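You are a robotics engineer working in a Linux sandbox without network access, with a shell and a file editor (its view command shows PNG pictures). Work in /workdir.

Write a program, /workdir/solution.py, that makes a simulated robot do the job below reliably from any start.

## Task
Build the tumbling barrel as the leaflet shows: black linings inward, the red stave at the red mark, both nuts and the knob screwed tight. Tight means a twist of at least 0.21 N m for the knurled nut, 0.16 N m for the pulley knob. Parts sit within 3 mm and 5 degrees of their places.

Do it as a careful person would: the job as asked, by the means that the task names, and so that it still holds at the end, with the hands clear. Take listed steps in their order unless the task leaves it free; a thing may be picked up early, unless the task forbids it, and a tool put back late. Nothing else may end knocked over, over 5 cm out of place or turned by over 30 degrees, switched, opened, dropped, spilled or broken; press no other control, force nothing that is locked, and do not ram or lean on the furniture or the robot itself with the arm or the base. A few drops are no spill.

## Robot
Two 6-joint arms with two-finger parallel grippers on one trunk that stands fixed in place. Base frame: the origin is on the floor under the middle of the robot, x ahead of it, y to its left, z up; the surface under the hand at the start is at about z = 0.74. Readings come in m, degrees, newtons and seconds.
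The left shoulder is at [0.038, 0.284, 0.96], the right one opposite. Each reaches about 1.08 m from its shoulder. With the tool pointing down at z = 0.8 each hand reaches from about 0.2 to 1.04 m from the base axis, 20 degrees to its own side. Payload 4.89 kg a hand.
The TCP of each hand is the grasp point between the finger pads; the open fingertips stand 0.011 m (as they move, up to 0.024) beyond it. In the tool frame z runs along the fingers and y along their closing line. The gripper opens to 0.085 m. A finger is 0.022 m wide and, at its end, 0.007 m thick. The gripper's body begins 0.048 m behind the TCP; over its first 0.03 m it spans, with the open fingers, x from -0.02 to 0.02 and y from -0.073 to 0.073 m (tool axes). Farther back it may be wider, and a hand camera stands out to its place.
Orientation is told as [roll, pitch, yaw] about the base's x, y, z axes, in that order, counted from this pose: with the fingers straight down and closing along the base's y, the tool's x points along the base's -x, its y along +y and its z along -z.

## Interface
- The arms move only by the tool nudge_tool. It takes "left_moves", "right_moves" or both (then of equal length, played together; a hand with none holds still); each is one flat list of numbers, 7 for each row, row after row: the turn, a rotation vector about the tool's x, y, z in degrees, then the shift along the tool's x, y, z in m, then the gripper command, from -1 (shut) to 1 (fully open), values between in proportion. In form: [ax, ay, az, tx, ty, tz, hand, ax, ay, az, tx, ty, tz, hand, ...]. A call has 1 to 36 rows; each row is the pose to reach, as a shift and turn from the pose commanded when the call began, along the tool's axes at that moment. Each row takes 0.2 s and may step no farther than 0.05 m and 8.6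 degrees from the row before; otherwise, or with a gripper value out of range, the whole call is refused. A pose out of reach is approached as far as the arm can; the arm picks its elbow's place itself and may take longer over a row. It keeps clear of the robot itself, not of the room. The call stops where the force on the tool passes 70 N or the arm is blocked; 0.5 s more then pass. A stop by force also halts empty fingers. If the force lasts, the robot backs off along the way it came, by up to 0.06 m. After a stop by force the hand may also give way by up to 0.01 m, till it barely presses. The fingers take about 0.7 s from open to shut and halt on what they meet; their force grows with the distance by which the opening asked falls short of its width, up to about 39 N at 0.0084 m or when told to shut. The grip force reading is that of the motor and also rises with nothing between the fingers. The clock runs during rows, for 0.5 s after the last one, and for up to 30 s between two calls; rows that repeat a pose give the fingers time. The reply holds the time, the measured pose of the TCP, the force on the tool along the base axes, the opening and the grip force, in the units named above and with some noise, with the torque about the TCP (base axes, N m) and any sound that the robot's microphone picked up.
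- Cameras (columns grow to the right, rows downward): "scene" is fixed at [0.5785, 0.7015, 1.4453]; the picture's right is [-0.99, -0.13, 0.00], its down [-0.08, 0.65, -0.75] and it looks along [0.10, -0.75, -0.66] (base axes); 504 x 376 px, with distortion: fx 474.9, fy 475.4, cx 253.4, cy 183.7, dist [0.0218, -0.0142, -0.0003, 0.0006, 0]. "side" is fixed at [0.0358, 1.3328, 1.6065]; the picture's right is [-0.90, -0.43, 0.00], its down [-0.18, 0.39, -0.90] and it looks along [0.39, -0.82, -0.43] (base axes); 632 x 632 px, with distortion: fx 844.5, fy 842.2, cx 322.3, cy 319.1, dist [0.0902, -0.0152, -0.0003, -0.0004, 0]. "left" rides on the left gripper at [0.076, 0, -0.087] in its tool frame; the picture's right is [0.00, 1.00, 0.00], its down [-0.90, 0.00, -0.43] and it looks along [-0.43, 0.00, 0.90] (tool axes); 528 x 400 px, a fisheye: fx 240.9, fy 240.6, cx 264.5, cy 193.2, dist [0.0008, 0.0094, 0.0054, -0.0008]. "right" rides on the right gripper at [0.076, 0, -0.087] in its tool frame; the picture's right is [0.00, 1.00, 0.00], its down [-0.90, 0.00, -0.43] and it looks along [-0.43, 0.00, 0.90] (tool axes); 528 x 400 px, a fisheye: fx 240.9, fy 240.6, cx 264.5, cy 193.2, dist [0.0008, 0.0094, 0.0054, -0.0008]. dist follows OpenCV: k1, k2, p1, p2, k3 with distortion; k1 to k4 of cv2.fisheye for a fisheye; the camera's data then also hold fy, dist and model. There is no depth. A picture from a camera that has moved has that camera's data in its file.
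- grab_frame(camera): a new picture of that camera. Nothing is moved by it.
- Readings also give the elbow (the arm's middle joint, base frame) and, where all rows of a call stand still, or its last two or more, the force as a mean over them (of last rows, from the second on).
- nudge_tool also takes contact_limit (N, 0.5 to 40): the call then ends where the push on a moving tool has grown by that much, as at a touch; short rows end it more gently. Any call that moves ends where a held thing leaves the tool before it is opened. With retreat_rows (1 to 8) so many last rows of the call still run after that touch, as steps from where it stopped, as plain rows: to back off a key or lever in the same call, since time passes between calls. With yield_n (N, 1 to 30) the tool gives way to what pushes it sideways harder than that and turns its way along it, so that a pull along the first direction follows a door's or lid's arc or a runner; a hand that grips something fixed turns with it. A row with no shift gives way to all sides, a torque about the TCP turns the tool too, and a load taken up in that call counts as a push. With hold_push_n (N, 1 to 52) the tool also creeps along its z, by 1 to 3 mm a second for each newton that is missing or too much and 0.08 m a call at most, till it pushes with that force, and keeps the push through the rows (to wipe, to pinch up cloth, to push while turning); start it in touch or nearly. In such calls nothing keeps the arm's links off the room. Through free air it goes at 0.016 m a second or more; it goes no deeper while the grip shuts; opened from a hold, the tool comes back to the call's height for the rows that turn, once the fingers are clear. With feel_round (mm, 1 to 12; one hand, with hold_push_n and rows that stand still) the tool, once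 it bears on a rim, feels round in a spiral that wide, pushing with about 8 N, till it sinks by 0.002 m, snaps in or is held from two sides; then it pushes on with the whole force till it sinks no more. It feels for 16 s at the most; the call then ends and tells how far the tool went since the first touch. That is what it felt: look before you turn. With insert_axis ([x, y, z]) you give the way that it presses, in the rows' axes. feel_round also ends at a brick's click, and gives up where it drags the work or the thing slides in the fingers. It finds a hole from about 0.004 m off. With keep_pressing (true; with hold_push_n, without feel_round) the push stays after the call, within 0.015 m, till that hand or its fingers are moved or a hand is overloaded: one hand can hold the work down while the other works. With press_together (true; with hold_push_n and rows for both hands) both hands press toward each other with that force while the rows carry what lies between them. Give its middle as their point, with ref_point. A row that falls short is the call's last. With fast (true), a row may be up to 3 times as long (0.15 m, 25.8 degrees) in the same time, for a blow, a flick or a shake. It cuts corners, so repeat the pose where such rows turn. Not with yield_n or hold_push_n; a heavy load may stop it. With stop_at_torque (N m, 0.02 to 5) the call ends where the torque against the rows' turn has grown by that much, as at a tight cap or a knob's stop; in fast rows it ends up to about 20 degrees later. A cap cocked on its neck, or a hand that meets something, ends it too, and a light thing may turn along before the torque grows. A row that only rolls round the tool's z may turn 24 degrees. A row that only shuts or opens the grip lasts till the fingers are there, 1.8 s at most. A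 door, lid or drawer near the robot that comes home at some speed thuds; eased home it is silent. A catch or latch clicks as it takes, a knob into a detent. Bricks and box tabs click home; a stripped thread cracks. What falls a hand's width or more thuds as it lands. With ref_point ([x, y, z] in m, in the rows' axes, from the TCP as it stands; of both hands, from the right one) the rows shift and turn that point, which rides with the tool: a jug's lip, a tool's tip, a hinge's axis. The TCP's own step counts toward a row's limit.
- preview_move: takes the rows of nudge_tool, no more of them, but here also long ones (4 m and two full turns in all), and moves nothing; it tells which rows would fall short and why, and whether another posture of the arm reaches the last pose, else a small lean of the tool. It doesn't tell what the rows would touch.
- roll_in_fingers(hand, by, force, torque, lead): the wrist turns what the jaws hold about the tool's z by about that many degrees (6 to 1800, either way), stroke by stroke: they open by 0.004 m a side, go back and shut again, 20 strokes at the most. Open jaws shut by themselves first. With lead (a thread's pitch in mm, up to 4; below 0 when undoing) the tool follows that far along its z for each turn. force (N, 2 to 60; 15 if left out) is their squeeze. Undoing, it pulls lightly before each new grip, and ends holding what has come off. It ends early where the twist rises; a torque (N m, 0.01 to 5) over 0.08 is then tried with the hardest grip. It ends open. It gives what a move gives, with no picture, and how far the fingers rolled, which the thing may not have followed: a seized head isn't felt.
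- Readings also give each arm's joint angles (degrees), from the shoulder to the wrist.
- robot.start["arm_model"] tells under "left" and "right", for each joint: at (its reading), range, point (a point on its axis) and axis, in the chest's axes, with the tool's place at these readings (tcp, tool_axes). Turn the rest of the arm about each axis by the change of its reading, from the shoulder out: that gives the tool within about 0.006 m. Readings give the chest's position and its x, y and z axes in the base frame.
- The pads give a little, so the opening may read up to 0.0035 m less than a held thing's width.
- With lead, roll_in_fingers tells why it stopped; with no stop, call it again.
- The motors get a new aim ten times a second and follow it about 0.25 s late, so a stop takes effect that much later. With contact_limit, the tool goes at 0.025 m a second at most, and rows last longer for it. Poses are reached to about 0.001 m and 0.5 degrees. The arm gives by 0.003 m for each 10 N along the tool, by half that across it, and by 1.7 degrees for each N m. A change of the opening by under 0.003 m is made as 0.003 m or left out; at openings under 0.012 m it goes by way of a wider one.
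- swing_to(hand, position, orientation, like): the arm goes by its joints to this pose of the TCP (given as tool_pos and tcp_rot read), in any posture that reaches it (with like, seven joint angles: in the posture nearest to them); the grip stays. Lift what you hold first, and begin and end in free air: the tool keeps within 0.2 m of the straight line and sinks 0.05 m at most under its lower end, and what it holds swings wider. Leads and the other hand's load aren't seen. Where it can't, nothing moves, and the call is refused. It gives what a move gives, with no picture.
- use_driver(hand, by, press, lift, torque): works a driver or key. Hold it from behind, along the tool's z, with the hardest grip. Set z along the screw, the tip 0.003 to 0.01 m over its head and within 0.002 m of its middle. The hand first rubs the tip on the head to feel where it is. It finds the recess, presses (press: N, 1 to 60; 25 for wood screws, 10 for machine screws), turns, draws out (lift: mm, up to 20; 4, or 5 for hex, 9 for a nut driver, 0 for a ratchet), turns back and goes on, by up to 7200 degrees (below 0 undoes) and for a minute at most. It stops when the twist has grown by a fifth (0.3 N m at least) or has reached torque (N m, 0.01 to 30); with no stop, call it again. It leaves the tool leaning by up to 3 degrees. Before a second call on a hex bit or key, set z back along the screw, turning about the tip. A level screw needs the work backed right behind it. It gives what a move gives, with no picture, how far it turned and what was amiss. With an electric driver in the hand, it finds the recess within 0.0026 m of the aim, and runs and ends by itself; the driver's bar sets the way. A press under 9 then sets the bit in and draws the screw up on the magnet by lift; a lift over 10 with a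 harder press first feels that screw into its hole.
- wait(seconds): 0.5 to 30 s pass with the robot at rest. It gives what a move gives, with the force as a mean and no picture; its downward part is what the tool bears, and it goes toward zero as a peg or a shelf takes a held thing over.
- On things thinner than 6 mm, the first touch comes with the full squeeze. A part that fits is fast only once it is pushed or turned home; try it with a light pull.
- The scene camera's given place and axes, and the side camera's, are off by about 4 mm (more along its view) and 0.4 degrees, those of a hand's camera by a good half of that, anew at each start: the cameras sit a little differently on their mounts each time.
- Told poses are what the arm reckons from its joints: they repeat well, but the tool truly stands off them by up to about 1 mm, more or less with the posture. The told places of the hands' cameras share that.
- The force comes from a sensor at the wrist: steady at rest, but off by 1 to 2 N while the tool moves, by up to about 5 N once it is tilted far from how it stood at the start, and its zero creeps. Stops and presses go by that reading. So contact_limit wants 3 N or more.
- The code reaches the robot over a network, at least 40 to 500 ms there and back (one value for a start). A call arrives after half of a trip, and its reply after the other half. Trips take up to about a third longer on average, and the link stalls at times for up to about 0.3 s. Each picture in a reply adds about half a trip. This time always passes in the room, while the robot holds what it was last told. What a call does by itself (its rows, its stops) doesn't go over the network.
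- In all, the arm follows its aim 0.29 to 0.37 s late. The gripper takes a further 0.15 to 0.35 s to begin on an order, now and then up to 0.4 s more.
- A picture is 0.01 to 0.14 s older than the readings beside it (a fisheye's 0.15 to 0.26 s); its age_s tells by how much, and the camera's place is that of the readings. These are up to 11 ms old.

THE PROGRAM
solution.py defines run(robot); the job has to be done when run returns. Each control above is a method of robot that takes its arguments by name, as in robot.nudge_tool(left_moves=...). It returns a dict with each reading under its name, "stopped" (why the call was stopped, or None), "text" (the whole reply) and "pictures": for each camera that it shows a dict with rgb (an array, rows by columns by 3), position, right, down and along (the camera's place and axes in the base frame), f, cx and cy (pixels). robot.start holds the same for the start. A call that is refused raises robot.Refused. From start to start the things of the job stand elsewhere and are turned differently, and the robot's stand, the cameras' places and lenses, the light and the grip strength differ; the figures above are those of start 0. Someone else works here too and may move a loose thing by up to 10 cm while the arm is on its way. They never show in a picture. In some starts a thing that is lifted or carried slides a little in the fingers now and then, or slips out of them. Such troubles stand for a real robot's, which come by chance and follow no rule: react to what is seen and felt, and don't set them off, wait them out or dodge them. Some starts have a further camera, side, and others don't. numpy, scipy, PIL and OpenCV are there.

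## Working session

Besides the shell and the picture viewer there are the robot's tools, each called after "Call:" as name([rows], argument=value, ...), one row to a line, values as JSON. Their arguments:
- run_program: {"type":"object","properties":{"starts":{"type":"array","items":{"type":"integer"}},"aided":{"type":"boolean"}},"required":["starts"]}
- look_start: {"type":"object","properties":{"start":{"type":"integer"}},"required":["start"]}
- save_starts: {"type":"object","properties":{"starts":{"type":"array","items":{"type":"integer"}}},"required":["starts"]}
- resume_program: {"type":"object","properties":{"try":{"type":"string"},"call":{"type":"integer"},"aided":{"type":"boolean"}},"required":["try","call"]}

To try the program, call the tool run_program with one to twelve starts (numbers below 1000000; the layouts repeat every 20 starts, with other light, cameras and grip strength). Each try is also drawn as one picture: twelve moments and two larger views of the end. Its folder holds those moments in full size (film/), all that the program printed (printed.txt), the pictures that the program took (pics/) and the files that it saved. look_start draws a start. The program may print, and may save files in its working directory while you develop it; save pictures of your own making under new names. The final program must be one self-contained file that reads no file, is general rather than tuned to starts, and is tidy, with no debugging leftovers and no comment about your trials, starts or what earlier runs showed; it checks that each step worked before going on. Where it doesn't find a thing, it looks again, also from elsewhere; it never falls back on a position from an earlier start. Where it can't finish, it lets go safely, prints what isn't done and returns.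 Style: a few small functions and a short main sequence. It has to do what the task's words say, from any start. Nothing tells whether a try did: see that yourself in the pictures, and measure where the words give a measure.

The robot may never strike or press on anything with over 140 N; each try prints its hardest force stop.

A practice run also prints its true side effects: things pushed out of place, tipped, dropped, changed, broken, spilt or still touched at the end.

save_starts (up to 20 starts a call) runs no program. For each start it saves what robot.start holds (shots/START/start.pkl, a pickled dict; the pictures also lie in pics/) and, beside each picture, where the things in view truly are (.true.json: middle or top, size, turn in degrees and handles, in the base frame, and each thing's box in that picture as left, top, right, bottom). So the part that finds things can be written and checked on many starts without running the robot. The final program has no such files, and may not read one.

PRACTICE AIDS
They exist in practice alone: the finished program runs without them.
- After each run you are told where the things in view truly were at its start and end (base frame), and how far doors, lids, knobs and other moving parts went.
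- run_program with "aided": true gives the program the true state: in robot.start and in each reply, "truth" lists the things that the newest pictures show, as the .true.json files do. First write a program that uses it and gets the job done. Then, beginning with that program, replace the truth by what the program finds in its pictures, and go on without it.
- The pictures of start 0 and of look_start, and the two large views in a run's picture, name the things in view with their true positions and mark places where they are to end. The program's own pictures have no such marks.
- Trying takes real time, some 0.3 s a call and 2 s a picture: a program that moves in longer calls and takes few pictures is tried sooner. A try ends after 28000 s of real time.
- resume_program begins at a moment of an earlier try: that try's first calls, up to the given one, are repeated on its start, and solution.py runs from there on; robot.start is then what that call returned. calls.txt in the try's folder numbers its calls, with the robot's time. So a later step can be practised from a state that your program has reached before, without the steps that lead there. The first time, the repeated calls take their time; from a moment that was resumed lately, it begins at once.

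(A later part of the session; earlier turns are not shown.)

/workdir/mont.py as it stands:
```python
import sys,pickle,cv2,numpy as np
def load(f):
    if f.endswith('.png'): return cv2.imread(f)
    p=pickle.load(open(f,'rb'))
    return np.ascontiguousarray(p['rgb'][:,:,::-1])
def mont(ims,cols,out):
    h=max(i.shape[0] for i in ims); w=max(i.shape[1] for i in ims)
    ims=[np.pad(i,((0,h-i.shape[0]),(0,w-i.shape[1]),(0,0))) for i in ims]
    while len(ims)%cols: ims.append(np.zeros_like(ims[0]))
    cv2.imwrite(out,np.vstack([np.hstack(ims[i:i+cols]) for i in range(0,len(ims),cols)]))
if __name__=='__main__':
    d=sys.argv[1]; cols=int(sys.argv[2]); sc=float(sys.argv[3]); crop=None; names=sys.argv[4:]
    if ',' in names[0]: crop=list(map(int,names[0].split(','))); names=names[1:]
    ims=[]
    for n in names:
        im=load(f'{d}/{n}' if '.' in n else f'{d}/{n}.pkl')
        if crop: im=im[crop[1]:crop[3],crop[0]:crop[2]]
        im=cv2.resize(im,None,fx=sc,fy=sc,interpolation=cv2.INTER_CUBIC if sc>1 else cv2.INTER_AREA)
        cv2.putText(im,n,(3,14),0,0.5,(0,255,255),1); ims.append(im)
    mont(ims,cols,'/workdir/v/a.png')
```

```bash
cd /workdir && cat dev/p5_hand.py
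```

```text
# ---------------------------------------------------------------- picking up and putting down

def clearance(arm, bench, pose, opening, but):
    """How far the hand and wrist keep from the table and all but one thing on it; -1 if out of reach."""
    joints = arm.wrist(pose)
    if joints is None or arm.wrist(backed(pose, 0.06)) is None:
        return -1
    half, tip = opening / 2, fingertip(opening)
    fingers = [(x, side * (half + 0.006), tip - 0.008, 0.008) for x in (-0.005, 0.005) for side in (1, -1)]
    fingers += [(0, side * (half + 0.012), tip - 0.035, 0.018) for side in (1, -1)]
    body = [(0, y, -0.065, 0.024) for y in (-0.052, 0, 0.052)] + [(0, 0, z, 0.04) for z in (-0.11, -0.15, -0.19)]
    spheres = np.array(fingers + body + [(0.076, 0, -0.097, 0.028)])
    points = np.vstack([spheres[:, :3] @ tool_axes(pose).T + pose[:3], joints])
    room = np.minimum(bench.room(points, but), points[:, 1] - bench.wall)
    room[len(fingers):] = np.minimum(room, points[:, 2] - TABLE)[len(fingers):]
    return np.min(room - [*spheres[:, 3], 0.06, 0.06, 0.06])


def best_of(arm, bench, poses, opening, but):
    """Of these tool poses, the one with room enough that twists the wrist least, and its clearance."""
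    rated = [(pose, clearance(arm, bench, pose, opening, but)) for pose in map(arm.easiest, poses)]
    return max(rated, key=lambda option: min(option[1], 0.02) - 2e-5 * abs(option[0][5] - arm.swing(option[0])))


def grasp_at(part, pose, yaw, lean):
    """The tool pose that has the part between the pads, with the fingertips just over its shoulder."""
    tip, leant = fingertip(part.width), pose_at((0, 0), 0, 0, (0, lean))
    pad = to_world(leant, [0.011 * lean / 45, 0, 0.005 - tip])
    height = part.shoulder + 0.0015 + np.abs(heading(lean)) @ [tip, 0.011]
    return compose(pose_at(pose, TABLE + height, yaw), leant - [pad[0], 0, 0, 0, 0, 0])


def plan_grasp(arm, bench, part, pose):
    """A grasp from straight above, or a leaning one where reach or room ask for it."""
    options = []
    for lean in (0, 15, 25, 35):
        yaws = pose[5] + np.array([-90, 90]) if part is PLATE and not lean else range(0, 360, 10)
        poses = [grasp_at(part, pose, yaw, side) for yaw in yaws for side in {lean, -lean}]
        options.append(best_of(arm, bench, poses, part.width + 0.022, pose))
        if options[-1][1] > 0.006:
            break
    grasp, room = max(options, key=lambda option: option[1])
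    if room < -0.003:
        raise Trouble(f"there is no room to take the {part.name}")
    return grasp


def sight(view, part, pose):
    """The exact pose of a part that lies near this one; None if it is not there."""
    yaws = range(-10, 11, 5) if part is PLATE else range(0, part.period, 5)
    pose, match = search([view], part.edges, pose, yaws, 0.012, 0.002)
    ring = circle(0.65 * part.radius, part.height, ANY, 24)[:, :3]
    colours, seen = view.sample(view.project(to_world(pose, ring)))
    return pose if match > 0.35 and np.sum(part.coloured(*hue(colours)) & seen) > 0.4 * seen.sum() else None


def close_on(arm, kind, grasp, pose):
    """Goes down to the grasp, grips the thing that stands at this pose and lifts it a little."""
    arm.go(backed(grasp, 0.03))
    if arm.feel(grasp, step=0.005, limit=8):
        raise Trouble(f"something is in the way to the {kind.name}")
    if abs(arm.grip(0) - kind.width) > 0.003:
        raise Trouble(f"the fingers missed the {kind.name}")
    held = compose(inverse(arm.pose), pose)
    arm.load = kind, held * [1, 0, 1, 1, 1, 1]
    arm.go(grasp + 0.025 * UP, step=0.01)


def pick_up(arm, bench, part, pose):
    """Takes the part that was seen at this pose from the table."""
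    grasp = plan_grasp(arm, bench, part, pose)
    bench.loose = [item for item in bench.loose if item[1] is not pose]
    arm.opening = part.width + 0.022
    arm.travel(backed(grasp, 0.06))
    seen = sight(look(arm), part, pose)
    if seen is None:
        bench.loose.clear()
        raise Trouble(f"the {part.name} is no longer where it was")
    close_on(arm, part, grasp + pose_at(seen - pose, 0), seen)


def let_go(arm, spread=0.014):
    arm.grip(arm.width + spread)
    arm.load = None
    arm.go(arm.within_reach(backed(arm.aim, 0.05)))


def free_spot(arm, bench, part, near, avoid=()):
    """The nearest bare place with room to work at."""
    steps = np.arange(-0.4, 0.41, 0.01)
    points = np.stack(np.meshgrid(near[0] + steps, near[1] + steps, [TABLE]), -1).reshape(-1, 3)
    room = np.min([bench.room(points)] + [gap_to(block, points) for block in avoid], 0) - part.radius
    good = (points[:, 0] > bench.front + part.radius + 0.025) & (points[:, 1] > bench.wall + 0.21)
    good &= (apart(points, arm.base) > 0.36) & (apart(points, arm.base) < 0.84) & (points[:, 1] < 0.35)
    return points[np.argmax(np.minimum(room, 0.07) - 0.02 * apart(points, near) - ~good)]


def set_aside(arm, bench, avoid=()):
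    """Puts the held part down at a free place."""
    part, held = arm.load
    pose = compose(arm.aim, held)
    pose = pose_at(free_spot(arm, bench, part, pose, avoid), TABLE, pose[5])
    poses = [compose(pose + yaw * YAW, inverse(held)) for yaw in range(0, 360, 15)]
    target, _ = best_of(arm, bench, poses, part.width + 0.014, None)
    arm.travel(target + 0.025 * UP)
    arm.feel(target - 0.004 * UP)
    bench.loose.append((part, pose_at(compose(arm.pose, held), TABLE, compose(arm.pose, held)[5])))
    let_go(arm)


def fetch(arm, bench, part):
    """Gets a part into the upright hand; one that had to be taken at a lean is first put somewhere better."""
    for _ in range(3):
        pick_up(arm, bench, part, place_of(arm, bench, part))
        if np.linalg.norm(arm.aim[3:5]) < 5:
            return
        set_aside(arm, bench)
        pick_up(arm, bench, *bench.loose[-1])
        if np.linalg.norm(arm.aim[3:5]) < 5:
            return
    raise Trouble(f"the {part.name} cannot be taken from above")


def draw_post(arm, bench, kind, slot, seat):
    """Takes a stave or bar from its slot, from the side that suits its seat in the foot."""
    goal = compose(bench.foot, seat)
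    side = -90 if abs(wrap(goal[5] - 90 - arm.swing(goal))) < 90 or kind is BAR else 90
    grip = compose(slot, pose_at((0, 0), kind.length + 0.002, side))
    arm.opening = 0.034
    arm.travel(arm.within_reach(arm.easiest(compose(bench.rack, grip)) + 0.06 * UP), 0.96)
    pose, match = fit([look(arm)], bench.rack_edges(), bench.rack)
    if match < 0.25 or apart(pose, bench.rack) > 0.003:
        raise Trouble("the stave holder is no longer where it was")
    close_on(arm, kind, arm.easiest(compose(bench.rack, grip)), compose(bench.rack, slot))
    arm.load = kind, compose(inverse(grip), slot)
    bench.stock = [item for item in bench.stock if item[1] is not slot]


# ---------------------------------------------------------------- fitting and screwing

def tool_for(arm, bench, seat, roll=0):
    """The tool pose that brings the held thing to its seat in the barrel, with the wrist near this roll."""
    kind, held = arm.load
    poses = [arm.easiest(compose(compose(bench.foot, seat + yaw * YAW), inverse(held))) for yaw in range(0, 360, kind.period)]
    return min(poses, key=lambda pose: abs(pose[5] - arm.swing(pose) - roll))


def line_up(arm, bench, seat, height, roll=0):
    """Carries the held thing over its seat and makes sure of the barrel's place. Returns the tool pose at the seat."""
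    target = tool_for(arm, bench, seat, roll)
    arm.travel(arm.within_reach(target + (height - target[2]) * UP), height)
    view = look(arm)
    if arm.load[0] is not PLATE and barrel_has_moved(bench, view):
        measure_barrel(arm, bench)
        target = tool_for(arm, bench, seat, roll)
        arm.travel(arm.within_reach(target + (height - target[2]) * UP), height)
    return target


def press_home(arm, target, slack=0.002):
    """Lowers the held thing until it rests at the target; where it catches on a rim, feels for the way in."""
    kind = arm.load[0]
    for spiral in (0, 0, 0, 3, 6):
        if spiral:
            arm.play([arm.aim] * 3, hold_push_n=8, feel_round=spiral)
        arm.feel(arm.aim + (target[2] - 0.004 - arm.aim[2]) * UP)
        if abs(arm.width - kind.width) > 0.003:
            break
        if arm.pose[2] < target[2] + slack:
            return
    raise Trouble(f"the {kind.name} does not go home")


def roll_down(arm, part, by, step, **options):
    """Turns the gripped part clockwise and follows its thread; takes a new grip first if the wrist is at its end."""
    if arm.aim[5] - min(by, 30) < arm.swing(arm.aim) - 155:
        arm.grip(part.width + 0.009)
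        arm.go(arm.aim + (arm.swing(arm.aim) + 155 - arm.aim[5]) * YAW, roll=23.5)
        arm.settle()
        if abs(arm.grip(0) - part.width) > 0.003:
            raise Trouble(f"the fingers missed the {part.name}")
    start = arm.aim
    by = min(by, start[5] - arm.swing(start) + 155)
    arm.play(arm.rows_to(start - by * (YAW + PITCH / 360 * UP), roll=step), **options)
    return start[5] - arm.aim[5]


def run_down(arm, part, zero):
    """Gives the part the five turns for which it runs free."""
    turned = 0
    while turned < 5 * 360 - 1:
        turned += roll_down(arm, part, 5 * 360 - turned, 23.5, stop_at_torque=0.15)
        if arm.twist - zero > 0.1 and arm.mean_twist() - zero > 0.1:
            raise Trouble(f"the {part.name} jams on its thread")


def tighten(arm, part, twist, zero):
    """Turns the part on, in ever smaller steps, until it resists with this twist."""
    turned, felt = 0, twist
    while turned < 4 * 360:
        turned += roll_down(arm, part, np.clip((twist - felt) / 0.006, 5, 30) if felt > 0.08 else 30, 15)
        felt = (arm.mean_twist() if arm.twist - zero > 0.06 else arm.twist) - zero
        if felt > twist:
            return
    raise Trouble(f"the {part.name} does not get tight")
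```

```bash
cd /workdir && cat dev/p6_steps.py dev/dbg.py
```

```text
# ---------------------------------------------------------------- the steps

def bring_foot_near(left, right, bench):
    """Slides the foot to where both hands can work over it, if it stands too far away."""
    def reach(places):
        return np.maximum(apart(places, left.base), apart(places, right.base))

    measure_barrel(right, bench, calibrate=True)
    while reach(bench.foot) > 0.795:
        steps = np.arange(-0.2, 0.2, 0.005)
        goals = bench.foot[:3] + np.stack(np.meshgrid(steps, steps, [0.0]), -1).reshape(-1, 3)
        goals = goals[(reach(goals) < 0.785) & (goals[:, 0] > bench.front + 0.105)]
        ways = np.linspace(bench.foot[:3], goals, 6)[1:]
        large = [block for block in bench.blocks(bench.foot) if block.radius > 0.09 or any(block.half)]
        room = np.min([gap_to(block, ways) for block in large], (0, 1)) - 0.1
        crowd = sum(apart(ways, pose).min(0) < 0.15 for part, pose in bench.loose if part is not PLATE)
        best = np.argmax(10 * np.minimum(room, 0.03) - apart(goals, bench.foot) - 0.03 * crowd)
        in_the_way = [item for item in bench.loose if item[0] is not PLATE and apart(ways[:, best], item[1]).min() < 0.15]
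        for part, pose in in_the_way:
            pick_up(right, bench, part, pose)
            set_aside(right, bench, [Block(pose_at(place, TABLE), 0.1, 0.1) for place in ways[:, best]])
        if in_the_way:
            measure_barrel(right, bench)
        slide_foot(right, bench, goals[best])
        measure_barrel(right, bench, calibrate=True)


def slide_foot(arm, bench, goal):
    """Slides the foot over the table, with one finger in its groove and one on its rim."""
    grips = [compose(bench.foot, pose_at(0.085 * heading(angle), 0.0465, angle + side))
             for angle in (-112.5, -67.5, 67.5, 112.5) for side in (-90, 90)]
    shift = pose_at(goal[:2] - bench.foot[:2], 0)
    ahead = [grip for grip in grips if (grip - bench.foot) @ shift > 0]
    grip, room = best_of(arm, bench, ahead, 0.037, bench.foot)
    arm.opening = 0.037
    arm.travel(grip + 0.03 * UP)
    if barrel_has_moved(bench, look(arm)) or arm.feel(grip, step=0.004, limit=8) or abs(arm.grip(0) - 0.0305) > 0.003:
        raise Trouble("the fingers missed the foot's rim")
    arm.go(grip + shift, step=0.01)
    bench.foot = bench.foot + shift
    let_go(arm, 0.0065)


def set_post(arm, bench, kind, slot, seat):
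    """Moves a bar or stave from the holder to its seat. A stave comes in from outside, between its neighbours."""
    if arm.load is None:
        draw_post(arm, bench, kind, slot, seat)
    target = line_up(arm, bench, seat, 1.04)
    mouth = target + (FOOT_TOP - GROOVE_FLOOR + 0.004) * UP
    outside = pose_at(0.004 * heading(bearing(target - bench.foot)), 0) * (kind is STAVE)
    arm.go(arm.within_reach(mouth + outside + 0.144 * UP), mouth + outside + 0.125 * UP)
    if arm.feel(mouth + outside, step=0.005, limit=8):
        raise Trouble(f"something is in the way of the {kind.name}")
    arm.go(mouth)
    press_home(arm, target, 0.003)
    let_go(arm)
    bench.built.append((kind, seat))


def put_on(arm, bench, part, seat, mouth, roll=0, slack=0.002):
    """Fetches a part and lowers it from the height of the mouth to its seat. The hand keeps hold of it."""
    fetch(arm, bench, part)
    target = line_up(arm, bench, seat, 1.0, roll)
    arm.go(target + (mouth + 0.005 - seat[2]) * UP)
    arm.settle()
    zero = arm.mean_twist(8 if roll else 1)
    press_home(arm, target, slack)
    bench.wanted.remove(part)
    bench.built.append((part, seat))
    return zero


def drop_on(arm, bench, part, seat, mouth):
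    if part is PLATE:
        measure_barrel(arm, bench)
    put_on(arm, bench, part, seat, mouth)
    let_go(arm)


def start_nut(arm, bench, x):
    """Runs a nut most of the way down its rod. Tight on one side alone, it would tip the top plate."""
    zero = put_on(arm, bench, NUT, pose_at((x, 0), ROD_TOP - 0.01), ROD_TOP, roll=150)
    run_down(arm, NUT, zero)
    bench.built[-1] = NUT, pose_at((x, 0), NUT_SEAT)
    let_go(arm)


def tighten_nut(arm, bench, x, twist):
    seat = pose_at((x, 0), NUT_SEAT)
    for _ in range(2):
        grasp = grasp_at(NUT, compose(bench.foot, seat), 0, 0) + NUT_SEAT * UP
        grasp[5] = arm.swing(grasp) + 155
        arm.opening = NUT.width + 0.014
        arm.travel(arm.within_reach(grasp + 0.08 * UP), 0.99)
        if not barrel_has_moved(bench, look(arm)):
            break
        measure_barrel(arm, bench)
    arm.go(grasp + 0.025 * UP)
    zero = arm.mean_twist(8)
    if arm.feel(grasp, step=0.005, limit=8) or abs(arm.grip(0) - NUT.width) > 0.003:
        raise Trouble("the fingers missed the nut")
    tighten(arm, NUT, twist, zero)
    let_go(arm)


def screw_on_knob(arm, bench):
    zero = put_on(arm, bench, KNOB, pose_at((0, 0), SHAFT_TOP - 0.0065), SHAFT_TOP, roll=150)
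    run_down(arm, KNOB, zero)
    tighten(arm, KNOB, 0.23, zero)
    let_go(arm)


def turn_to_posts(left, right, bench):
    park(right)
    left.opening = 0.085
    measure_barrel(left, bench, calibrate=True)
    measure_rack(left, bench)


def plan(left, right, bench):
    """The job as a list of steps: what each is called, the arm that does it and the call."""
    rods = (-ROD_SPAN, ROD_SPAN)
    seats = [pose_at((x, 0), GROOVE_FLOOR, 90) for x in (-SOCKET_SPAN, SOCKET_SPAN)]
    seats += [pose_at(STAVE_RING * heading(angle), GROOVE_FLOOR, angle + 180) for angle in MARK + 45 * np.arange(8)]
    return [
        ("finding the parts", right, survey, left, right, bench),
        ("bringing the foot within reach", right, bring_foot_near, left, right, bench),
        ("finding the staves", left, turn_to_posts, left, right, bench),
        *[(f"a {kind.name}", left, set_post, left, bench, kind, slot, seat) for (kind, slot), seat in zip(bench.stock, seats)],
        ("clearing the left hand", left, park, left),
        ("the top plate", right, drop_on, right, bench, PLATE, pose_at((0, 0), PLATE_SEAT), ROD_TOP),
        *[("a spacer", right, drop_on, right, bench, SPACER, pose_at((x, 0), SPACER_SEAT), ROD_TOP) for x in rods],
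        *[("a nut", right, start_nut, right, bench, x) for x in rods],
        *[("tightening a nut", right, tighten_nut, right, bench, x, twist)
          for x, twist in zip(rods * 3, (0.08, 0.12, 0.29, 0.29, 0.27))],
        ("the pulley", right, drop_on, right, bench, PULLEY, pose_at((0, 0), PULLEY_SEAT), SHAFT_TOP),
        ("the knob", right, screw_on_knob, right, bench),
        ("clearing the right hand", right, park, right)]


def recover(arm, bench):
    """Gets the hand clear after a step that went wrong, and looks at things anew."""
    if arm.load is not None and abs(arm.width - arm.load[0].width) > 0.003:
        arm.load = None
    if arm.load is None and arm.opening < arm.width + 0.003:
        arm.grip(arm.width + 0.012)
    arm.go(arm.within_reach(arm.aim + 0.03 * UP), step=0.01)
    arm.travel(arm.within_reach(pose_at(arm.aim, 1.05, arm.aim[5])), 1.05)
    if arm.load is not None and isinstance(arm.load[0], Part):
        set_aside(arm, bench)
    if arm.load is None:
        arm.opening = 0.085
    measure_barrel(arm, bench)
    if arm.side == "left" and arm.load is None:
        measure_rack(arm, bench)


def carry_out(step, bench):
    _, arm, action, *arguments = step
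    for _ in range(3):
        try:
            return action(*arguments)
        except Trouble as trouble:
            print(f"{step[0]}: {trouble}; trying again")
            recover(arm, bench)
    return action(*arguments)


def run(robot):
    left, right, bench = Arm(robot, "left"), Arm(robot, "right"), Bench()
    steps = plan(left, right, bench)
    for index, step in enumerate(steps):
        try:
            carry_out(step, bench)
        except (Trouble, robot.Refused) as trouble:
            print(f"Stopped: {trouble}. Not done: {', '.join(name for name, *_ in steps[index:])}.")
            return
    print("The barrel is built.")


# ---- development only
import pickle, time, sys, io, traceback
np.set_printoptions(suppress=True,precision=4,linewidth=170)
KINDS={k.name:k for k in (FOOT,PLATE,RACK,SPACER,NUT,PULLEY,KNOB,STAVE,BAR)}
class D: log=None; views=[]; calls=0; t=0; truth=None; bench=None; step=''; states={}; arms=None
def mm(p): return '[%.1f %.1f %.1f|%.1f %.1f %.1f]'%(*(np.asarray(p[:3])*1000),*p[3:6])
def log(*a): D.log.write('%d %.0f '%(D.calls,D.t)+' '.join(map(str,a))+'\n'); D.log.flush()
def freeze(x):
    if isinstance(x,(Part,Post)): return ('KIND',x.name)
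    if isinstance(x,(list,tuple)): return type(x)(freeze(y) for y in x)
    if isinstance(x,dict): return {k:freeze(v) for k,v in x.items()}
    return x.copy() if isinstance(x,np.ndarray) else x
def thaw(x):
    if isinstance(x,tuple) and len(x)==2 and isinstance(x[0],str) and x[0]=='KIND': return KINDS[x[1]]
    if isinstance(x,(list,tuple)): return type(x)(thaw(y) for y in x)
    if isinstance(x,dict): return {k:thaw(v) for k,v in x.items()}
    return x
class Spy:
    def __init__(s,r): s.r=r; s.start=r.start; s.Refused=r.Refused
    def __getattr__(s,n):
        f=getattr(s.r,n)
        def g(**k):
            r=f(**k); D.calls+=1; D.t=r.get('t',D.t)
            if 'truth' in r and n=='grab_frame': T=r['truth']; D.truth=T['things'] if isinstance(T,dict) else T
            if r.get('stopped'): log('   STOP',r['stopped'][:260])
            snd={k:v for k,v in r.items() if 'sound' in k or 'hear' in k}
            for line in r.get('text','').split('\n'):
                if any(w in line for w in ('sound','hear','thud','click','crack')): log('   SOUND',line[:150])
            if not hasattr(D,'seen'): D.seen=set()
            for key in set(r)-D.seen-set(s.start): D.seen.add(key); log('   KEY',key,r[key] if key!='truth' else '')
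            return r
        return g
_look=look
def look(arm):
    v=_look(arm); who=sys._getframe(1).f_code.co_name; b=D.bench
    lens={k:x for k,x in v.lens.items() if k!='rgb'}
    D.views.append(dict(n=len(D.views),call=D.calls,t=D.t,who=who,step=D.step,side=arm.side,pose=arm.pose,width=arm.width,err=arm.camera_error,tint=arm.tint,lens=lens,
        png=cv2.imencode('.png',v.lens['rgb'])[1].tobytes(),load=freeze(arm.load),truth=D.truth,bench=freeze({k:x for k,x in b.__dict__.items() if k not in('ever_bare','to_tall')})))
    s=''
    if arm.load is not None and D.truth:
        kind,held=arm.load; h=kind.length if isinstance(kind,Post) else {'top plate':.072,'knob':.02}.get(kind.name,kind.height)
        c=to_world(compose(arm.pose,held),[0,0,h/2]); key={'pulley':'belt'}.get(kind.name,kind.name)
        T=[t for t in D.truth if key in t['name'] and 'holder' not in t['name']]
        if T:
            t=min(T,key=lambda t:np.linalg.norm(t['centre']-c)); s='held truth off %s tilt %s'%((((t['centre']-c)@spin(arm.pose))*1000).round(1),t['tilt'])
    log(' look',len(D.views)-1,who,mm(arm.pose),s); return v
_fit=fit
def fit(views,model,pose,*a,**k):
    p,m=_fit(views,model,pose,*a,**k); who=sys._getframe(1).f_code.co_name
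    if who!='<genexpr>': log('  fit',who,'m%.2f'%m,'d',mm(p-pose),'' if not k.get('calibrate') else 'cam '+mm(views[0].arm.camera_error)+' at '+mm(p))
    return p,m
_search=search
def search(views,model,pose,*a,**k):
    p,m=_search(views,model,pose,*a,**k); log('  search',sys._getframe(1).f_code.co_name,'m%.2f'%m,'d',mm(p-pose),'at',mm(p)); return p,m
_feel=Arm.feel
def feel(s,pose,*a,**k):
    r=_feel(s,pose,*a,**k); log('  feel',sys._getframe(1).f_code.co_name,mm(s.pose-pose),'F',s.force,'w',s.width); return r
Arm.feel=feel
_play=Arm.play
def play(s,poses,**k):
    r=_play(s,poses,**k); who=sys._getframe(1).f_code.co_name
    if who=='roll_down': log('   turn yaw %.0f z %.1f T %.2f F'%(s.pose[5],s.pose[2]*1000,s.twist),s.force,s.width)
    if who=='grip' and s.opening==0: log('  grip',s.width,'F',s.force)
    return r
Arm.play=play
_mt=Arm.mean_twist
def mean_twist(s,*a):
    r=_mt(s,*a); log('   twist %.3f'%r); return r
Arm.mean_twist=mean_twist
def traced(name):
    f=globals()[name]
    def g(*a,**k):
        try: r=f(*a,**k)
        except Trouble as e: log('  TROUBLE in',name,e); raise
        log('  '+name,'->',mm(r) if isinstance(r,np.ndarray) and len(r)==6 else r); return r
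    globals()[name]=g
for _n in ('plan_grasp','free_spot','slide_foot','recover'): traced(_n)
_read_loose=Bench.read_loose
def read_loose(s,v): _read_loose(s,v); log('  loose',*[k.name+str((p[:2]*1000).round()) for k,p in s.loose])
Bench.read_loose=read_loose
_carry=carry_out
def carry_out(step,bench):
    i=D.index=D.index+1
    if i<RESUME[1]: return
    if i>STOP_AFTER: raise KeyboardInterrupt
    D.bench=bench; D.step='%d %s'%(i,step[0]); log('STEP',D.step)
    D.states[i]=freeze(dict(calls=D.calls,bench=bench.__dict__,arms=[{k:v for k,v in a.__dict__.items() if k!='robot'} for a in D.arms]))
    return _carry(step,bench)
_plan=plan
def plan(left,right,bench):
    D.arms=left,right; steps=_plan(left,right,bench)
    if RESUME[0]:
        st=thaw(pickle.load(open('/workdir/runs/%s/dev.pkl'%RESUME[0],'rb'))['states'][RESUME[1]]); D.calls=st['calls']
        stock=bench.stock; bench.__dict__.update(st['bench']); bench.stock=[x for x in stock if any(np.allclose(x[1],y[1]) for y in bench.stock)]
        for a,d in zip(D.arms,st['arms']): a.__dict__.update(d)
    return steps
_run=run
def run(robot):
    D.log=open('log.txt','w'); D.views=[]; D.states={}; D.calls=0; D.index=-1; D.truth=None
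    try: _run(Spy(robot))
    except KeyboardInterrupt: print('dev stop')
    except Exception: print(traceback.format_exc()[-900:])
    finally: pickle.dump(dict(views=D.views,states=D.states),open('dev.pkl','wb')); print('calls',D.calls,'t',D.t,'views',len(D.views))
```

```bash
cd /workdir && cat off.py lg.sh turns.sh moves.py; ls runs | tail -20; ls runs/019_start0; cat shots/0/pics/*scene.true.json 2>/dev/null | head -c 3500
```

```text
"""offline access to saved views"""
import pickle,glob,sys,os,numpy as np,cv2
from mont import mont
np.set_printoptions(suppress=True,precision=4,linewidth=170)
src=''.join(open(f).read() for f in sorted(glob.glob('/workdir/dev/p[0-9]_*.py')))
exec(compile(src,'sol','exec'),globals())
class FA:
    def __init__(s,err=None,tint=None,side='left'): s.camera_error=np.zeros(6) if err is None else np.array(err,float); s.tint=tint; s.side=side
def start_view(i,side,arm=None):
    s=pickle.load(open(f'/workdir/shots/{i}/start.pkl','rb')); a=arm or FA(side=side)
    a.pose=pose_at(s[side+'_tool_pos'],s[side+'_tool_pos'][2]); a.width=0.085
    return View(a,s['pictures'][side])
def load_view(f,arm=None):
    p=pickle.load(open(f if f.endswith('.pkl') else f+'.pkl','rb'))
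    if 'pictures' in p:
        p=list(p['pictures'].values())[0]; C=np.stack([p['right'],p['down'],p['along']],1); R=C@CAMERA_AXES.T; p['tool']=(p['position']-R@CAMERA_PLACE,R)
    if arm is None: arm=FA(p['err'],p['tint'],p['side'])
    arm.pose=p['pose'] if 'pose' in p else pose_of(p['tool'][0],p['tool'][1]@TOOL_DOWN)
    arm.width=p.get('width',p.get('reading',{}).get(arm.side+'_grip_width',0.085))
    return View(arm,p)
def overlay(v,model,pose,sc=4,pad=12,size=None,dots=True):
    im=np.ascontiguousarray(v.lens['rgb'][:,:,::-1]).copy(); im[~v.clear]=im[~v.clear]*0.8+(40,0,40)
    rows,px,ac,ct=find_edges(v,model,pose,1.5,v.arm.camera_error)
    uv=v.project(to_world(pose,model[:,:3]))
    lo=np.clip(uv.min(0)-pad,0,[520,390]).astype(int); hi=np.clip(uv.max(0)+pad,10,[528,400]).astype(int)
    if size: sc=size/max(hi-lo)
    im=cv2.resize(im[lo[1]:hi[1],lo[0]:hi[0]],None,fx=sc,fy=sc,interpolation=cv2.INTER_CUBIC)
    if dots:
      for r,q,a,c in zip(rows,px,ac,ct):
        ok=abs((uv[r]-q)@a)<0.7 and c>0.012
        cv2.circle(im,tuple(((uv[r]-lo+0.5)*sc*8).astype(int)),10,(0,255,0) if ok else (0,0,255),-1,cv2.LINE_AA,3)
    return im
def groups(views,parts,pose):
    """mean outward miss of each edge group in mm"""
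    out=[]
    for m in parts:
        d=[];cs=[]
        for v in views:
            rows,px,ac,ct=find_edges(v,m,pose,2,v.arm.camera_error)
            P=to_world(pose,m[rows,:3]); n=np.cross(m[rows,3:6],[0,0,1])@spin(pose).T
            k=np.sum((v.project(P+1e-3*n)-v.project(P))*ac,1)
            d+=list((np.sum((px-v.project(P))*ac,1)/k)[ct>0.012]); cs+=list(ct)
        out.append('%.2f±%.2f(c%.2f)'%(np.median(d),np.median(np.abs(d-np.median(d))),np.median(cs)) if d else '-')
    return ' '.join(out)
def back(v,px,z):
    r=least_squares(lambda p:v.project(np.array([p[0],p[1],z]))-px,v.camera()[0][:2]+0.01); return r.x
KINDS={k.name:k for k in (FOOT,PLATE,RACK,SPACER,NUT,PULLEY,KNOB,STAVE,BAR)}
def thaw(x):
    if isinstance(x,tuple) and len(x)==2 and isinstance(x[0],str) and x[0]=='KIND': return KINDS[x[1]]
    if isinstance(x,(list,tuple)): return type(x)(thaw(y) for y in x)
    if isinstance(x,dict): return {k:thaw(v) for k,v in x.items()}
    return x
def records(run): return pickle.load(open(glob.glob(f'/workdir/runs/{run}*/dev.pkl')[0],'rb'))['views']
def revive(r):
    a=FA(r['err'],r['tint'],r['side']); a.pose=r['pose']; a.width=r['width']; a.load=thaw(r['load'])
    v=View(a,dict(r['lens'],rgb=cv2.imdecode(np.frombuffer(r['png'],np.uint8),1)))
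    b=Bench(); b.__dict__.update(thaw(r['bench'])); return v,b
def true_of(r,name,near):
    T=[t for t in r['truth'] or [] if name in t['name'] and 'holder' not in t['name']]
    return min(T,key=lambda t:apart(t['centre'],near)) if T else None
def label(im,s): cv2.putText(im,str(s),(3,14),0,0.5,(0,255,255),1); return im
def mm(p): return '[%.1f %.1f %.1f|%.1f %.1f %.1f]'%(*(np.asarray(p[:3])*1000),*p[3:6])
#!/bin/bash
# lg.sh run first_step last_step
awk -v a=$2 -v b=$3 '/STEP/{s=$4} s>=a&&s<=b' /workdir/runs/$1/log.txt | grep -v "changed by as much" | sed 's/  */ /g;s/-0\.0\b/0/g;s/\b0\.0\b/0/g' | cut -c1-${4:-140}
#!/bin/bash
/workdir/lg.sh $1 $2 $3 | grep -v -E "plan_grasp|close_on|look|KEY" | awk '/turn yaw/{printf "%s/%s ", $5,$9; next} /twist/{printf "(%s) ",$4; next} /grip/{printf "g%s ",$4; next} {print}' | cut -c1-${4:-700}
"""when did things move (from the truth logged with each view)"""
import sys,pickle,glob,numpy as np
def report(run):
    R=pickle.load(open(glob.glob(f'/workdir/runs/{run}*/dev.pkl')[0],'rb'))['views']; last={}
    for r in R:
        for name in ('barrel foot','barrel top plate','belt pulley','knurled nut','red hatch stave'):
            for t in r['truth'] or []:
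                if t['name']==name:
                    c=np.array(t['centre'])
                    if name in last and np.linalg.norm(c-last[name][0])>0.004 and abs(c[2]-last[name][0][2])<0.003 and c[2]<0.83:
                        print(' ',name,'moved',((c-last[name][0])*1000).round(),'yaw',t['yaw']-last[name][2],'between views',last[name][1],'and',r['n'],r['step'],r['who'])
                    last[name]=(c,r['n'],t['yaw'])
        if r['truth']:
            S=[np.array(t['centre']) for t in r['truth'] if t['name']=='nylon spacer' and t['centre'][2]<0.75]
            old=last.setdefault('S',[])
            for c in S:
                if all(np.linalg.norm(c-o)>0.004 for o in old):
                    if len(old)>=2: print('  spacer new place',c,'view',r['n'],r['step'],r['who'])
                    old.append(c)
if __name__=='__main__':
    for run in sys.argv[1:]: print(run); report(run)
009_start4
009_start5
009_start6
009_start7
009_start8
010_start11
011_start11
012_start11
013_start11
014_start11
015_start11
016_start11
017_start11
018_start2
019_start0
019_start1
019_start4
019_start5
019_start7
019_start9
calls.txt
dev.pkl
film
film.png
log.txt
pics
printed.txt
solution.py
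{"time_s": 0.0, "things": [{"name": "barrel foot", "centre": [0.779, -0.047, 0.824], "size": [0.2, 0.2, 0.168], "yaw": -89.0, "tilt": 0, "foot_top_z": [0.74, 0.908], "box": [158, 102, 251, 222]}, {"name": "barrel stave", "centre": [0.669, 0.235, 0.806], "size": [0.055, 0.01, 0.12], "yaw": 103.0, "tilt": 0, "foot_top_z": [0.746, 0.866], "box": [229, 244, 240, 311]}, {"name": "barrel stave", "centre": [0.717, 0.246, 0.806], "size": [0.055, 0.01, 0.12], "yaw": 103.0, "tilt": 0, "foot_top_z": [0.746, 0.866], "box": [198, 247, 209, 314]}, {"name": "barrel stave", "centre": [0.766, 0.258, 0.806], "size": [0.055, 0.01, 0.12], "yaw": 103.0, "tilt": 0, "foot_top_z": [0.746, 0.866], "box": [165, 249, 180, 316]}, {"name": "barrel stave", "centre": [0.815, 0.269, 0.806], "size": [0.055, 0.01, 0.12], "yaw": 103.0, "tilt": 0, "foot_top_z": [0.746, 0.866], "box": [132, 251, 151, 319]}, {"name": "red hatch stave", "centre": [0.686, 0.157, 0.806], "size": [0.055, 0.01, 0.12], "yaw": 103.0, "tilt": 0, "foot_top_z": [0.746, 0.866], "box": [227, 209, 235, 272]}, {"name": "barrel stave", "centre": [0.735, 0.168, 0.806], "size": [0.055, 0.01, 0.12], "yaw": 103.0, "tilt": 0, "foot_top_z": [0.746, 0.866], "box": [197, 211, 209, 274]}, {"name": "barrel stave", "centre": [0.784, 0.18, 0.806], "size": [0.055, 0.01, 0.12], "yaw": 103.0, "tilt": 0, "foot_top_z": [0.746, 0.866], "box": [167, 213, 181, 277]}, {"name": "barrel stave", "centre": [0.833, 0.191, 0.806], "size": [0.055, 0.01, 0.12], "yaw": 103.0, "tilt": 0, "foot_top_z": [0.746, 0.866], "box": [136, 216, 153, 279]}, {"name": "lifter bar", "centre": [0.688, 0.307, 0.8], "size": [0.012, 0.012, 0.108], "yaw": -77.0, "tilt": 0, "foot_top_z": [0.746, 0.854], "box": [209, 295, 221, 336]}, {"name": "lifter bar", "centre": [0.766, 0.324, 0.8], "size":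 [0.012, 0.012, 0.108], "yaw": -77.0, "tilt": 0, "foot_top_z": [0.746, 0.854], "box": [154, 300, 170, 341]}, {"name": "barrel top plate", "centre": [0.841, -0.343, 0.776], "size": [0.2, 0.2, 0.072], "yaw": -87.0, "tilt": 0, "foot_top_z": [0.74, 0.812], "box": [166, 88, 242, 135]}, {"name": "nylon spacer", "centre": [0.591, 0.014, 0.744], "size": [0.022, 0.022, 0.009], "yaw": 117.0, "tilt": 0, "foot_top_z": [0.74, 0.749], "box": [284, 210, 294, 220]}, {"name": "nylon spacer", "centre": [0.688, -0.197, 0.744], "size": [0.022, 0.022, 0.009], "yaw": 82.0, "tilt": 0, "foot_top_z": [0.74, 0.749], "box": [250, 145, 259, 154]}, {"name": "belt pulley", "centre": [0.597, -0.475, 0.748], "size": [0.055, 0.055, 0.016], "yaw": -9.0, "tilt": 0, "foot_top_z": [0.74, 0.756], "box": [288, 84, 301, 97]}, {"name": "knurled nut", "centre": [0.695, -0.352, 0.746], "size": [0.028, 0.028, 0.013], "yaw": -25.0, "tilt": 0, "foot_top_z": [0.74, 0.753], "box": [253, 108, 264, 118]}]}
```

View /workdir/start0/pics/000_scene.png

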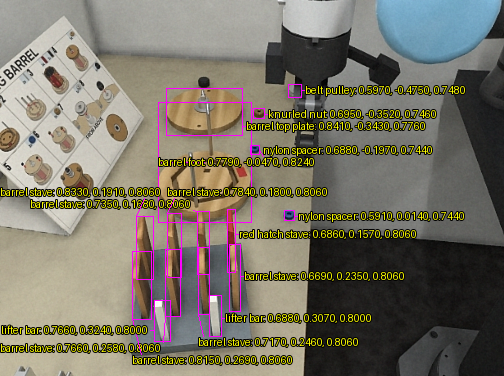

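```bash
cd /workdir && ls -la v | head -40; ./turns.sh 018_start2 17 26 | head -80
```

```text
total 1944
drwxr-xr-x 2 agent agent    4096 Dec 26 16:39 .
drwxr-xr-x 9 agent agent    4096 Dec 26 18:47 ..
-rw-r--r-- 1 agent agent 1381328 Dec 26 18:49 a.png
-rw-r--r-- 1 agent agent  382189 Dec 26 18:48 b.png
-rw-r--r-- 1 agent agent  210800 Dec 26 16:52 c.png
381 658 STEP 17 a nut
384 663 search sight m0.92 d [0 -0.3 0|0 0 0] at [440.0 -390.3 740.0|0 0 0]
g0.0277 391 678 fit barrel_has_moved m0.62 d [0.3 0 0|0 0 1.0] 
394 682 feel press_home [0 -0.2 12.4|0 0.2 -0.1] F [-1.2 -0.1 -0.7] w 0.0277
395 684 feel press_home [-0.6 0 4.6|-0.1 0 0] F [-0.6 0.4 0.3] w 0.0277
-131/0.03 g0.028 g-> -131/0.03 g0.0272 g-> -131/0.01 g0.0277 g-> -131/0.01 g0.028 g-> -131/0.01 g0.0272 g-> -76/0.01 425 749 screw -> (np.float64(1800.0), 0.04)
427 751 STEP 18 a nut
432 759 search sight m0.87 d [0.5 0.9 0|0 0 0] at [460.5 -301.6 740.0|0 0 0]
g0.0277 441 775 fit barrel_has_moved m0.58 d [-0.2 0.5 0|0 0 -0.6] 
444 780 feel press_home [0.3 0.5 13.7|0.2 -0.2 -0.2] F [-1.4 -0.2 0.1] w 0.0277
445 781 feel press_home [-0.7 -0.1 13.1|0 0 0] F [-1.8 -0.2 -0.1] w 0.0277
446 785 STOP stopped in row 3 (right hand): it sank and bears again, or is held from two sides; the commanded pose is now the measured one
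446 785 TEXT t: 785.2 left_tool_pos: [0.352, 0.4505, 1.06] left_tcp_rot: [0.1, -0.2, -0.5] left_ft_force: [0.7, -0.9, 0.7] left_mean force: 
447 787 feel press_home [0 0 4.3|0 0 0.1] F [-0.5 0.3 0.7] w 0.0272
-148/0.02 g0.0277 g-> -148/0.00 g0.028 g-> -148/0.02 g0.0272 g-> 157/0.02 -148/0.02 g0.0277 g-> -148/0.02 g0.028 g-> -91/0.01 474 848 screw -> (np.float64(1800.0), 0.02)
476 850 STEP 19 tightening a nut
480 860 fit barrel_has_moved m0.51 d [0.1 -0.3 0|0 0 0.1] 
482 864 feel tighten_nut [0.7 0.2 -0.2|-0.1 0.1 -0.1] F [-0.6 0.7 0.5] w 0.042
g0.028 138/0.04 98/0.02 58/0.03 18/-0.05 -22/-0.01 -61/0.00 -102/0.01 -132/0.02 g0.0277 g-> 139/0.04 496 886 screw -> (np.float64(350.0), 0.07)
498 888 STEP 20 tightening a nut
501 892 fit barrel_has_moved m0.65 d [-0.9 1.0 0|0 0 -0.2] 
503 895 feel tighten_nut [0.2 0.4 0.2|0.1 0 -0.1] F [-1. 0.2 -0.1] w 0.0417
g0.0272 122/0.04 116/0.01 77/0.03 37/0.00 -4/0.01 -43/0.04 -49/0.00 -89/0.02 -129/0.04 g0.0277 g-> 157/0.04 116/0.07 112/0.05 107/0.09 103/0.06 99/0.06 94/0.09 90/0.09 86/0.06 82/0.07 78/0.07 74/0.10 529 930 screw -> (np.float64(379.7142857142858), 0.11)
531 932 STEP 21 tightening a nut
534 938 fit barrel_has_moved m0.63 d [0.2 0.1 0|0 0 0.4] 
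536 941 feel tighten_nut [0.2 -0.3 0.2|0 0 0] F [-1.1 0.3 0.2] w 0.0417
g0.0269 139/0.12 116/0.16 99/0.21 89/0.21 79/0.26 75/0.35 543 950 screw -> (np.float64(104.0), 0.36)
545 952 STEP 22 tightening a nut
548 957 fit barrel_has_moved m0.71 d [-0.1 0.8 0|0 0 0.1] 
550 960 feel tighten_nut [-0.3 0 0.5|0 -0.1 0] F [-0.9 0.7 0.2] w 0.0412
g0.028 123/0.28 552 963 screw -> (np.float64(40.0), 0.30000000000000004)
554 966 STEP 23 tightening a nut
559 972 fit barrel_has_moved m0.64 d [0 -0.1 0|0 0 0.2] 
561 975 feel tighten_nut [0.6 -0.2 -0.5|0.2 0.1 0] F [-0.4 1.1 0.7] w 0.0417
g0.028 139/0.47 563 978 screw -> (np.float64(40.0), 0.49)
565 981 STEP 24 the pulley
568 988 search sight m0.80 d [0.4 -1.2 0|0 0 64.3] at [852.9 -393.7 740.0|0 0 64.3]
g0.056 577 1002 fit barrel_has_moved m0.67 d [-0.3 0.7 0|0 0 0] 
580 1008 feel press_home [0.2 0.5 16.5|0 -0.3 -0.2] F [-0.7 1.2 0.1] w 0.056
581 1010 feel press_home [0 0 16.5|0 0 0] F [0.2 1.1 0.4] w 0.056
582 1017 STOP stopped in row 3 (right hand): it sank and bears again, or is held from two sides; the commanded pose is now the measured one
582 1017 TEXT t: 1016.7 left_tool_pos: [0.352, 0.4505, 1.06] left_tcp_rot: [0.1, -0.2, -0.5] left_ft_force: [0.6, -0.6, -0.1] left_mean forc
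583 1018 feel press_home [0.1 -0.1 16.2|0.1 0 -0.1] F [-0.8 0.3 0.9] w 0.056
584 1026 STOP stopped in row 3 (right hand): it sank and bears again, or is held from two sides; the commanded pose is now the measured one
584 1026 TEXT t: 1025.8 left_tool_pos: [0.3521, 0.4505, 1.0599] left_tcp_rot: [0.1, -0.2, -0.5] left_ft_force: [0.3, -0.7, 0.1] left_mean fo
585 1027 feel press_home [-0.1 0.1 16.0|0 -0.1 0] F [-1.2 0.4 0.5] w 0.056
587 1030 free_spot -> [ 0.4461 -0.2711 0.74 ]
589 1038 feel set_aside [-0.1 -0.4 3.8|-0.2 0 -0.2] F [-1. 0.8 0.3] w 0.056
600 1055 fit measure_barrel m0.68 d [-0.3 -0.1 0|0 0 -0.1] 
600 1055 recover -> None
603 1062 search sight m0.88 d [-0.3 0 0|0 0 8.5] at [445.7 -271.5 740.0|0 0 84.1]
g0.056 610 1073 fit barrel_has_moved m0.69 d [0 -0.2 0|0 0 0] 
615 1083 feel press_home [0.6 -0.1 4.1|0 0 0.3] F [-0.9 0.7 0.7] w 0.056
617 1086 STEP 25 the knob
622 1093 search sight m0.62 d [-3.2 -0.8 0|0 0 0] at [714.3 -528.3 740.0|0 0 0]
g0.0336 631 1110 fit barrel_has_moved m0.65 d [0.4 0 0|0 0 0.3] 
634 1115 feel press_home [1.5 -0.2 7.7|0.2 -0.2 0.1] F [ 1.5 -0.2 -1.3] w 0.0336
635 1116 feel press_home [0.4 0 4.0|0 -0.1 0] F [ 1.7 -0.8 0.2] w 0.0333
-139/0.02 g0.0336 g-> -139/0.01 g0.0339 g-> -139/0.02 g0.0336 g-> -139/0.02 g0.0336 g-> -139/0.00 g0.0339 g-> -85/0.02 -126/0.01 g0.0339 g-> 131/0.04 91/0.02 51/0.02 11/0.03 -29/0.01 -69/0.01 -109/0.00 -139/0.26 676 1204 screw -> (np.float64(2150.0), 0.27)
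678 1207 STEP 26 clearing the right hand
```

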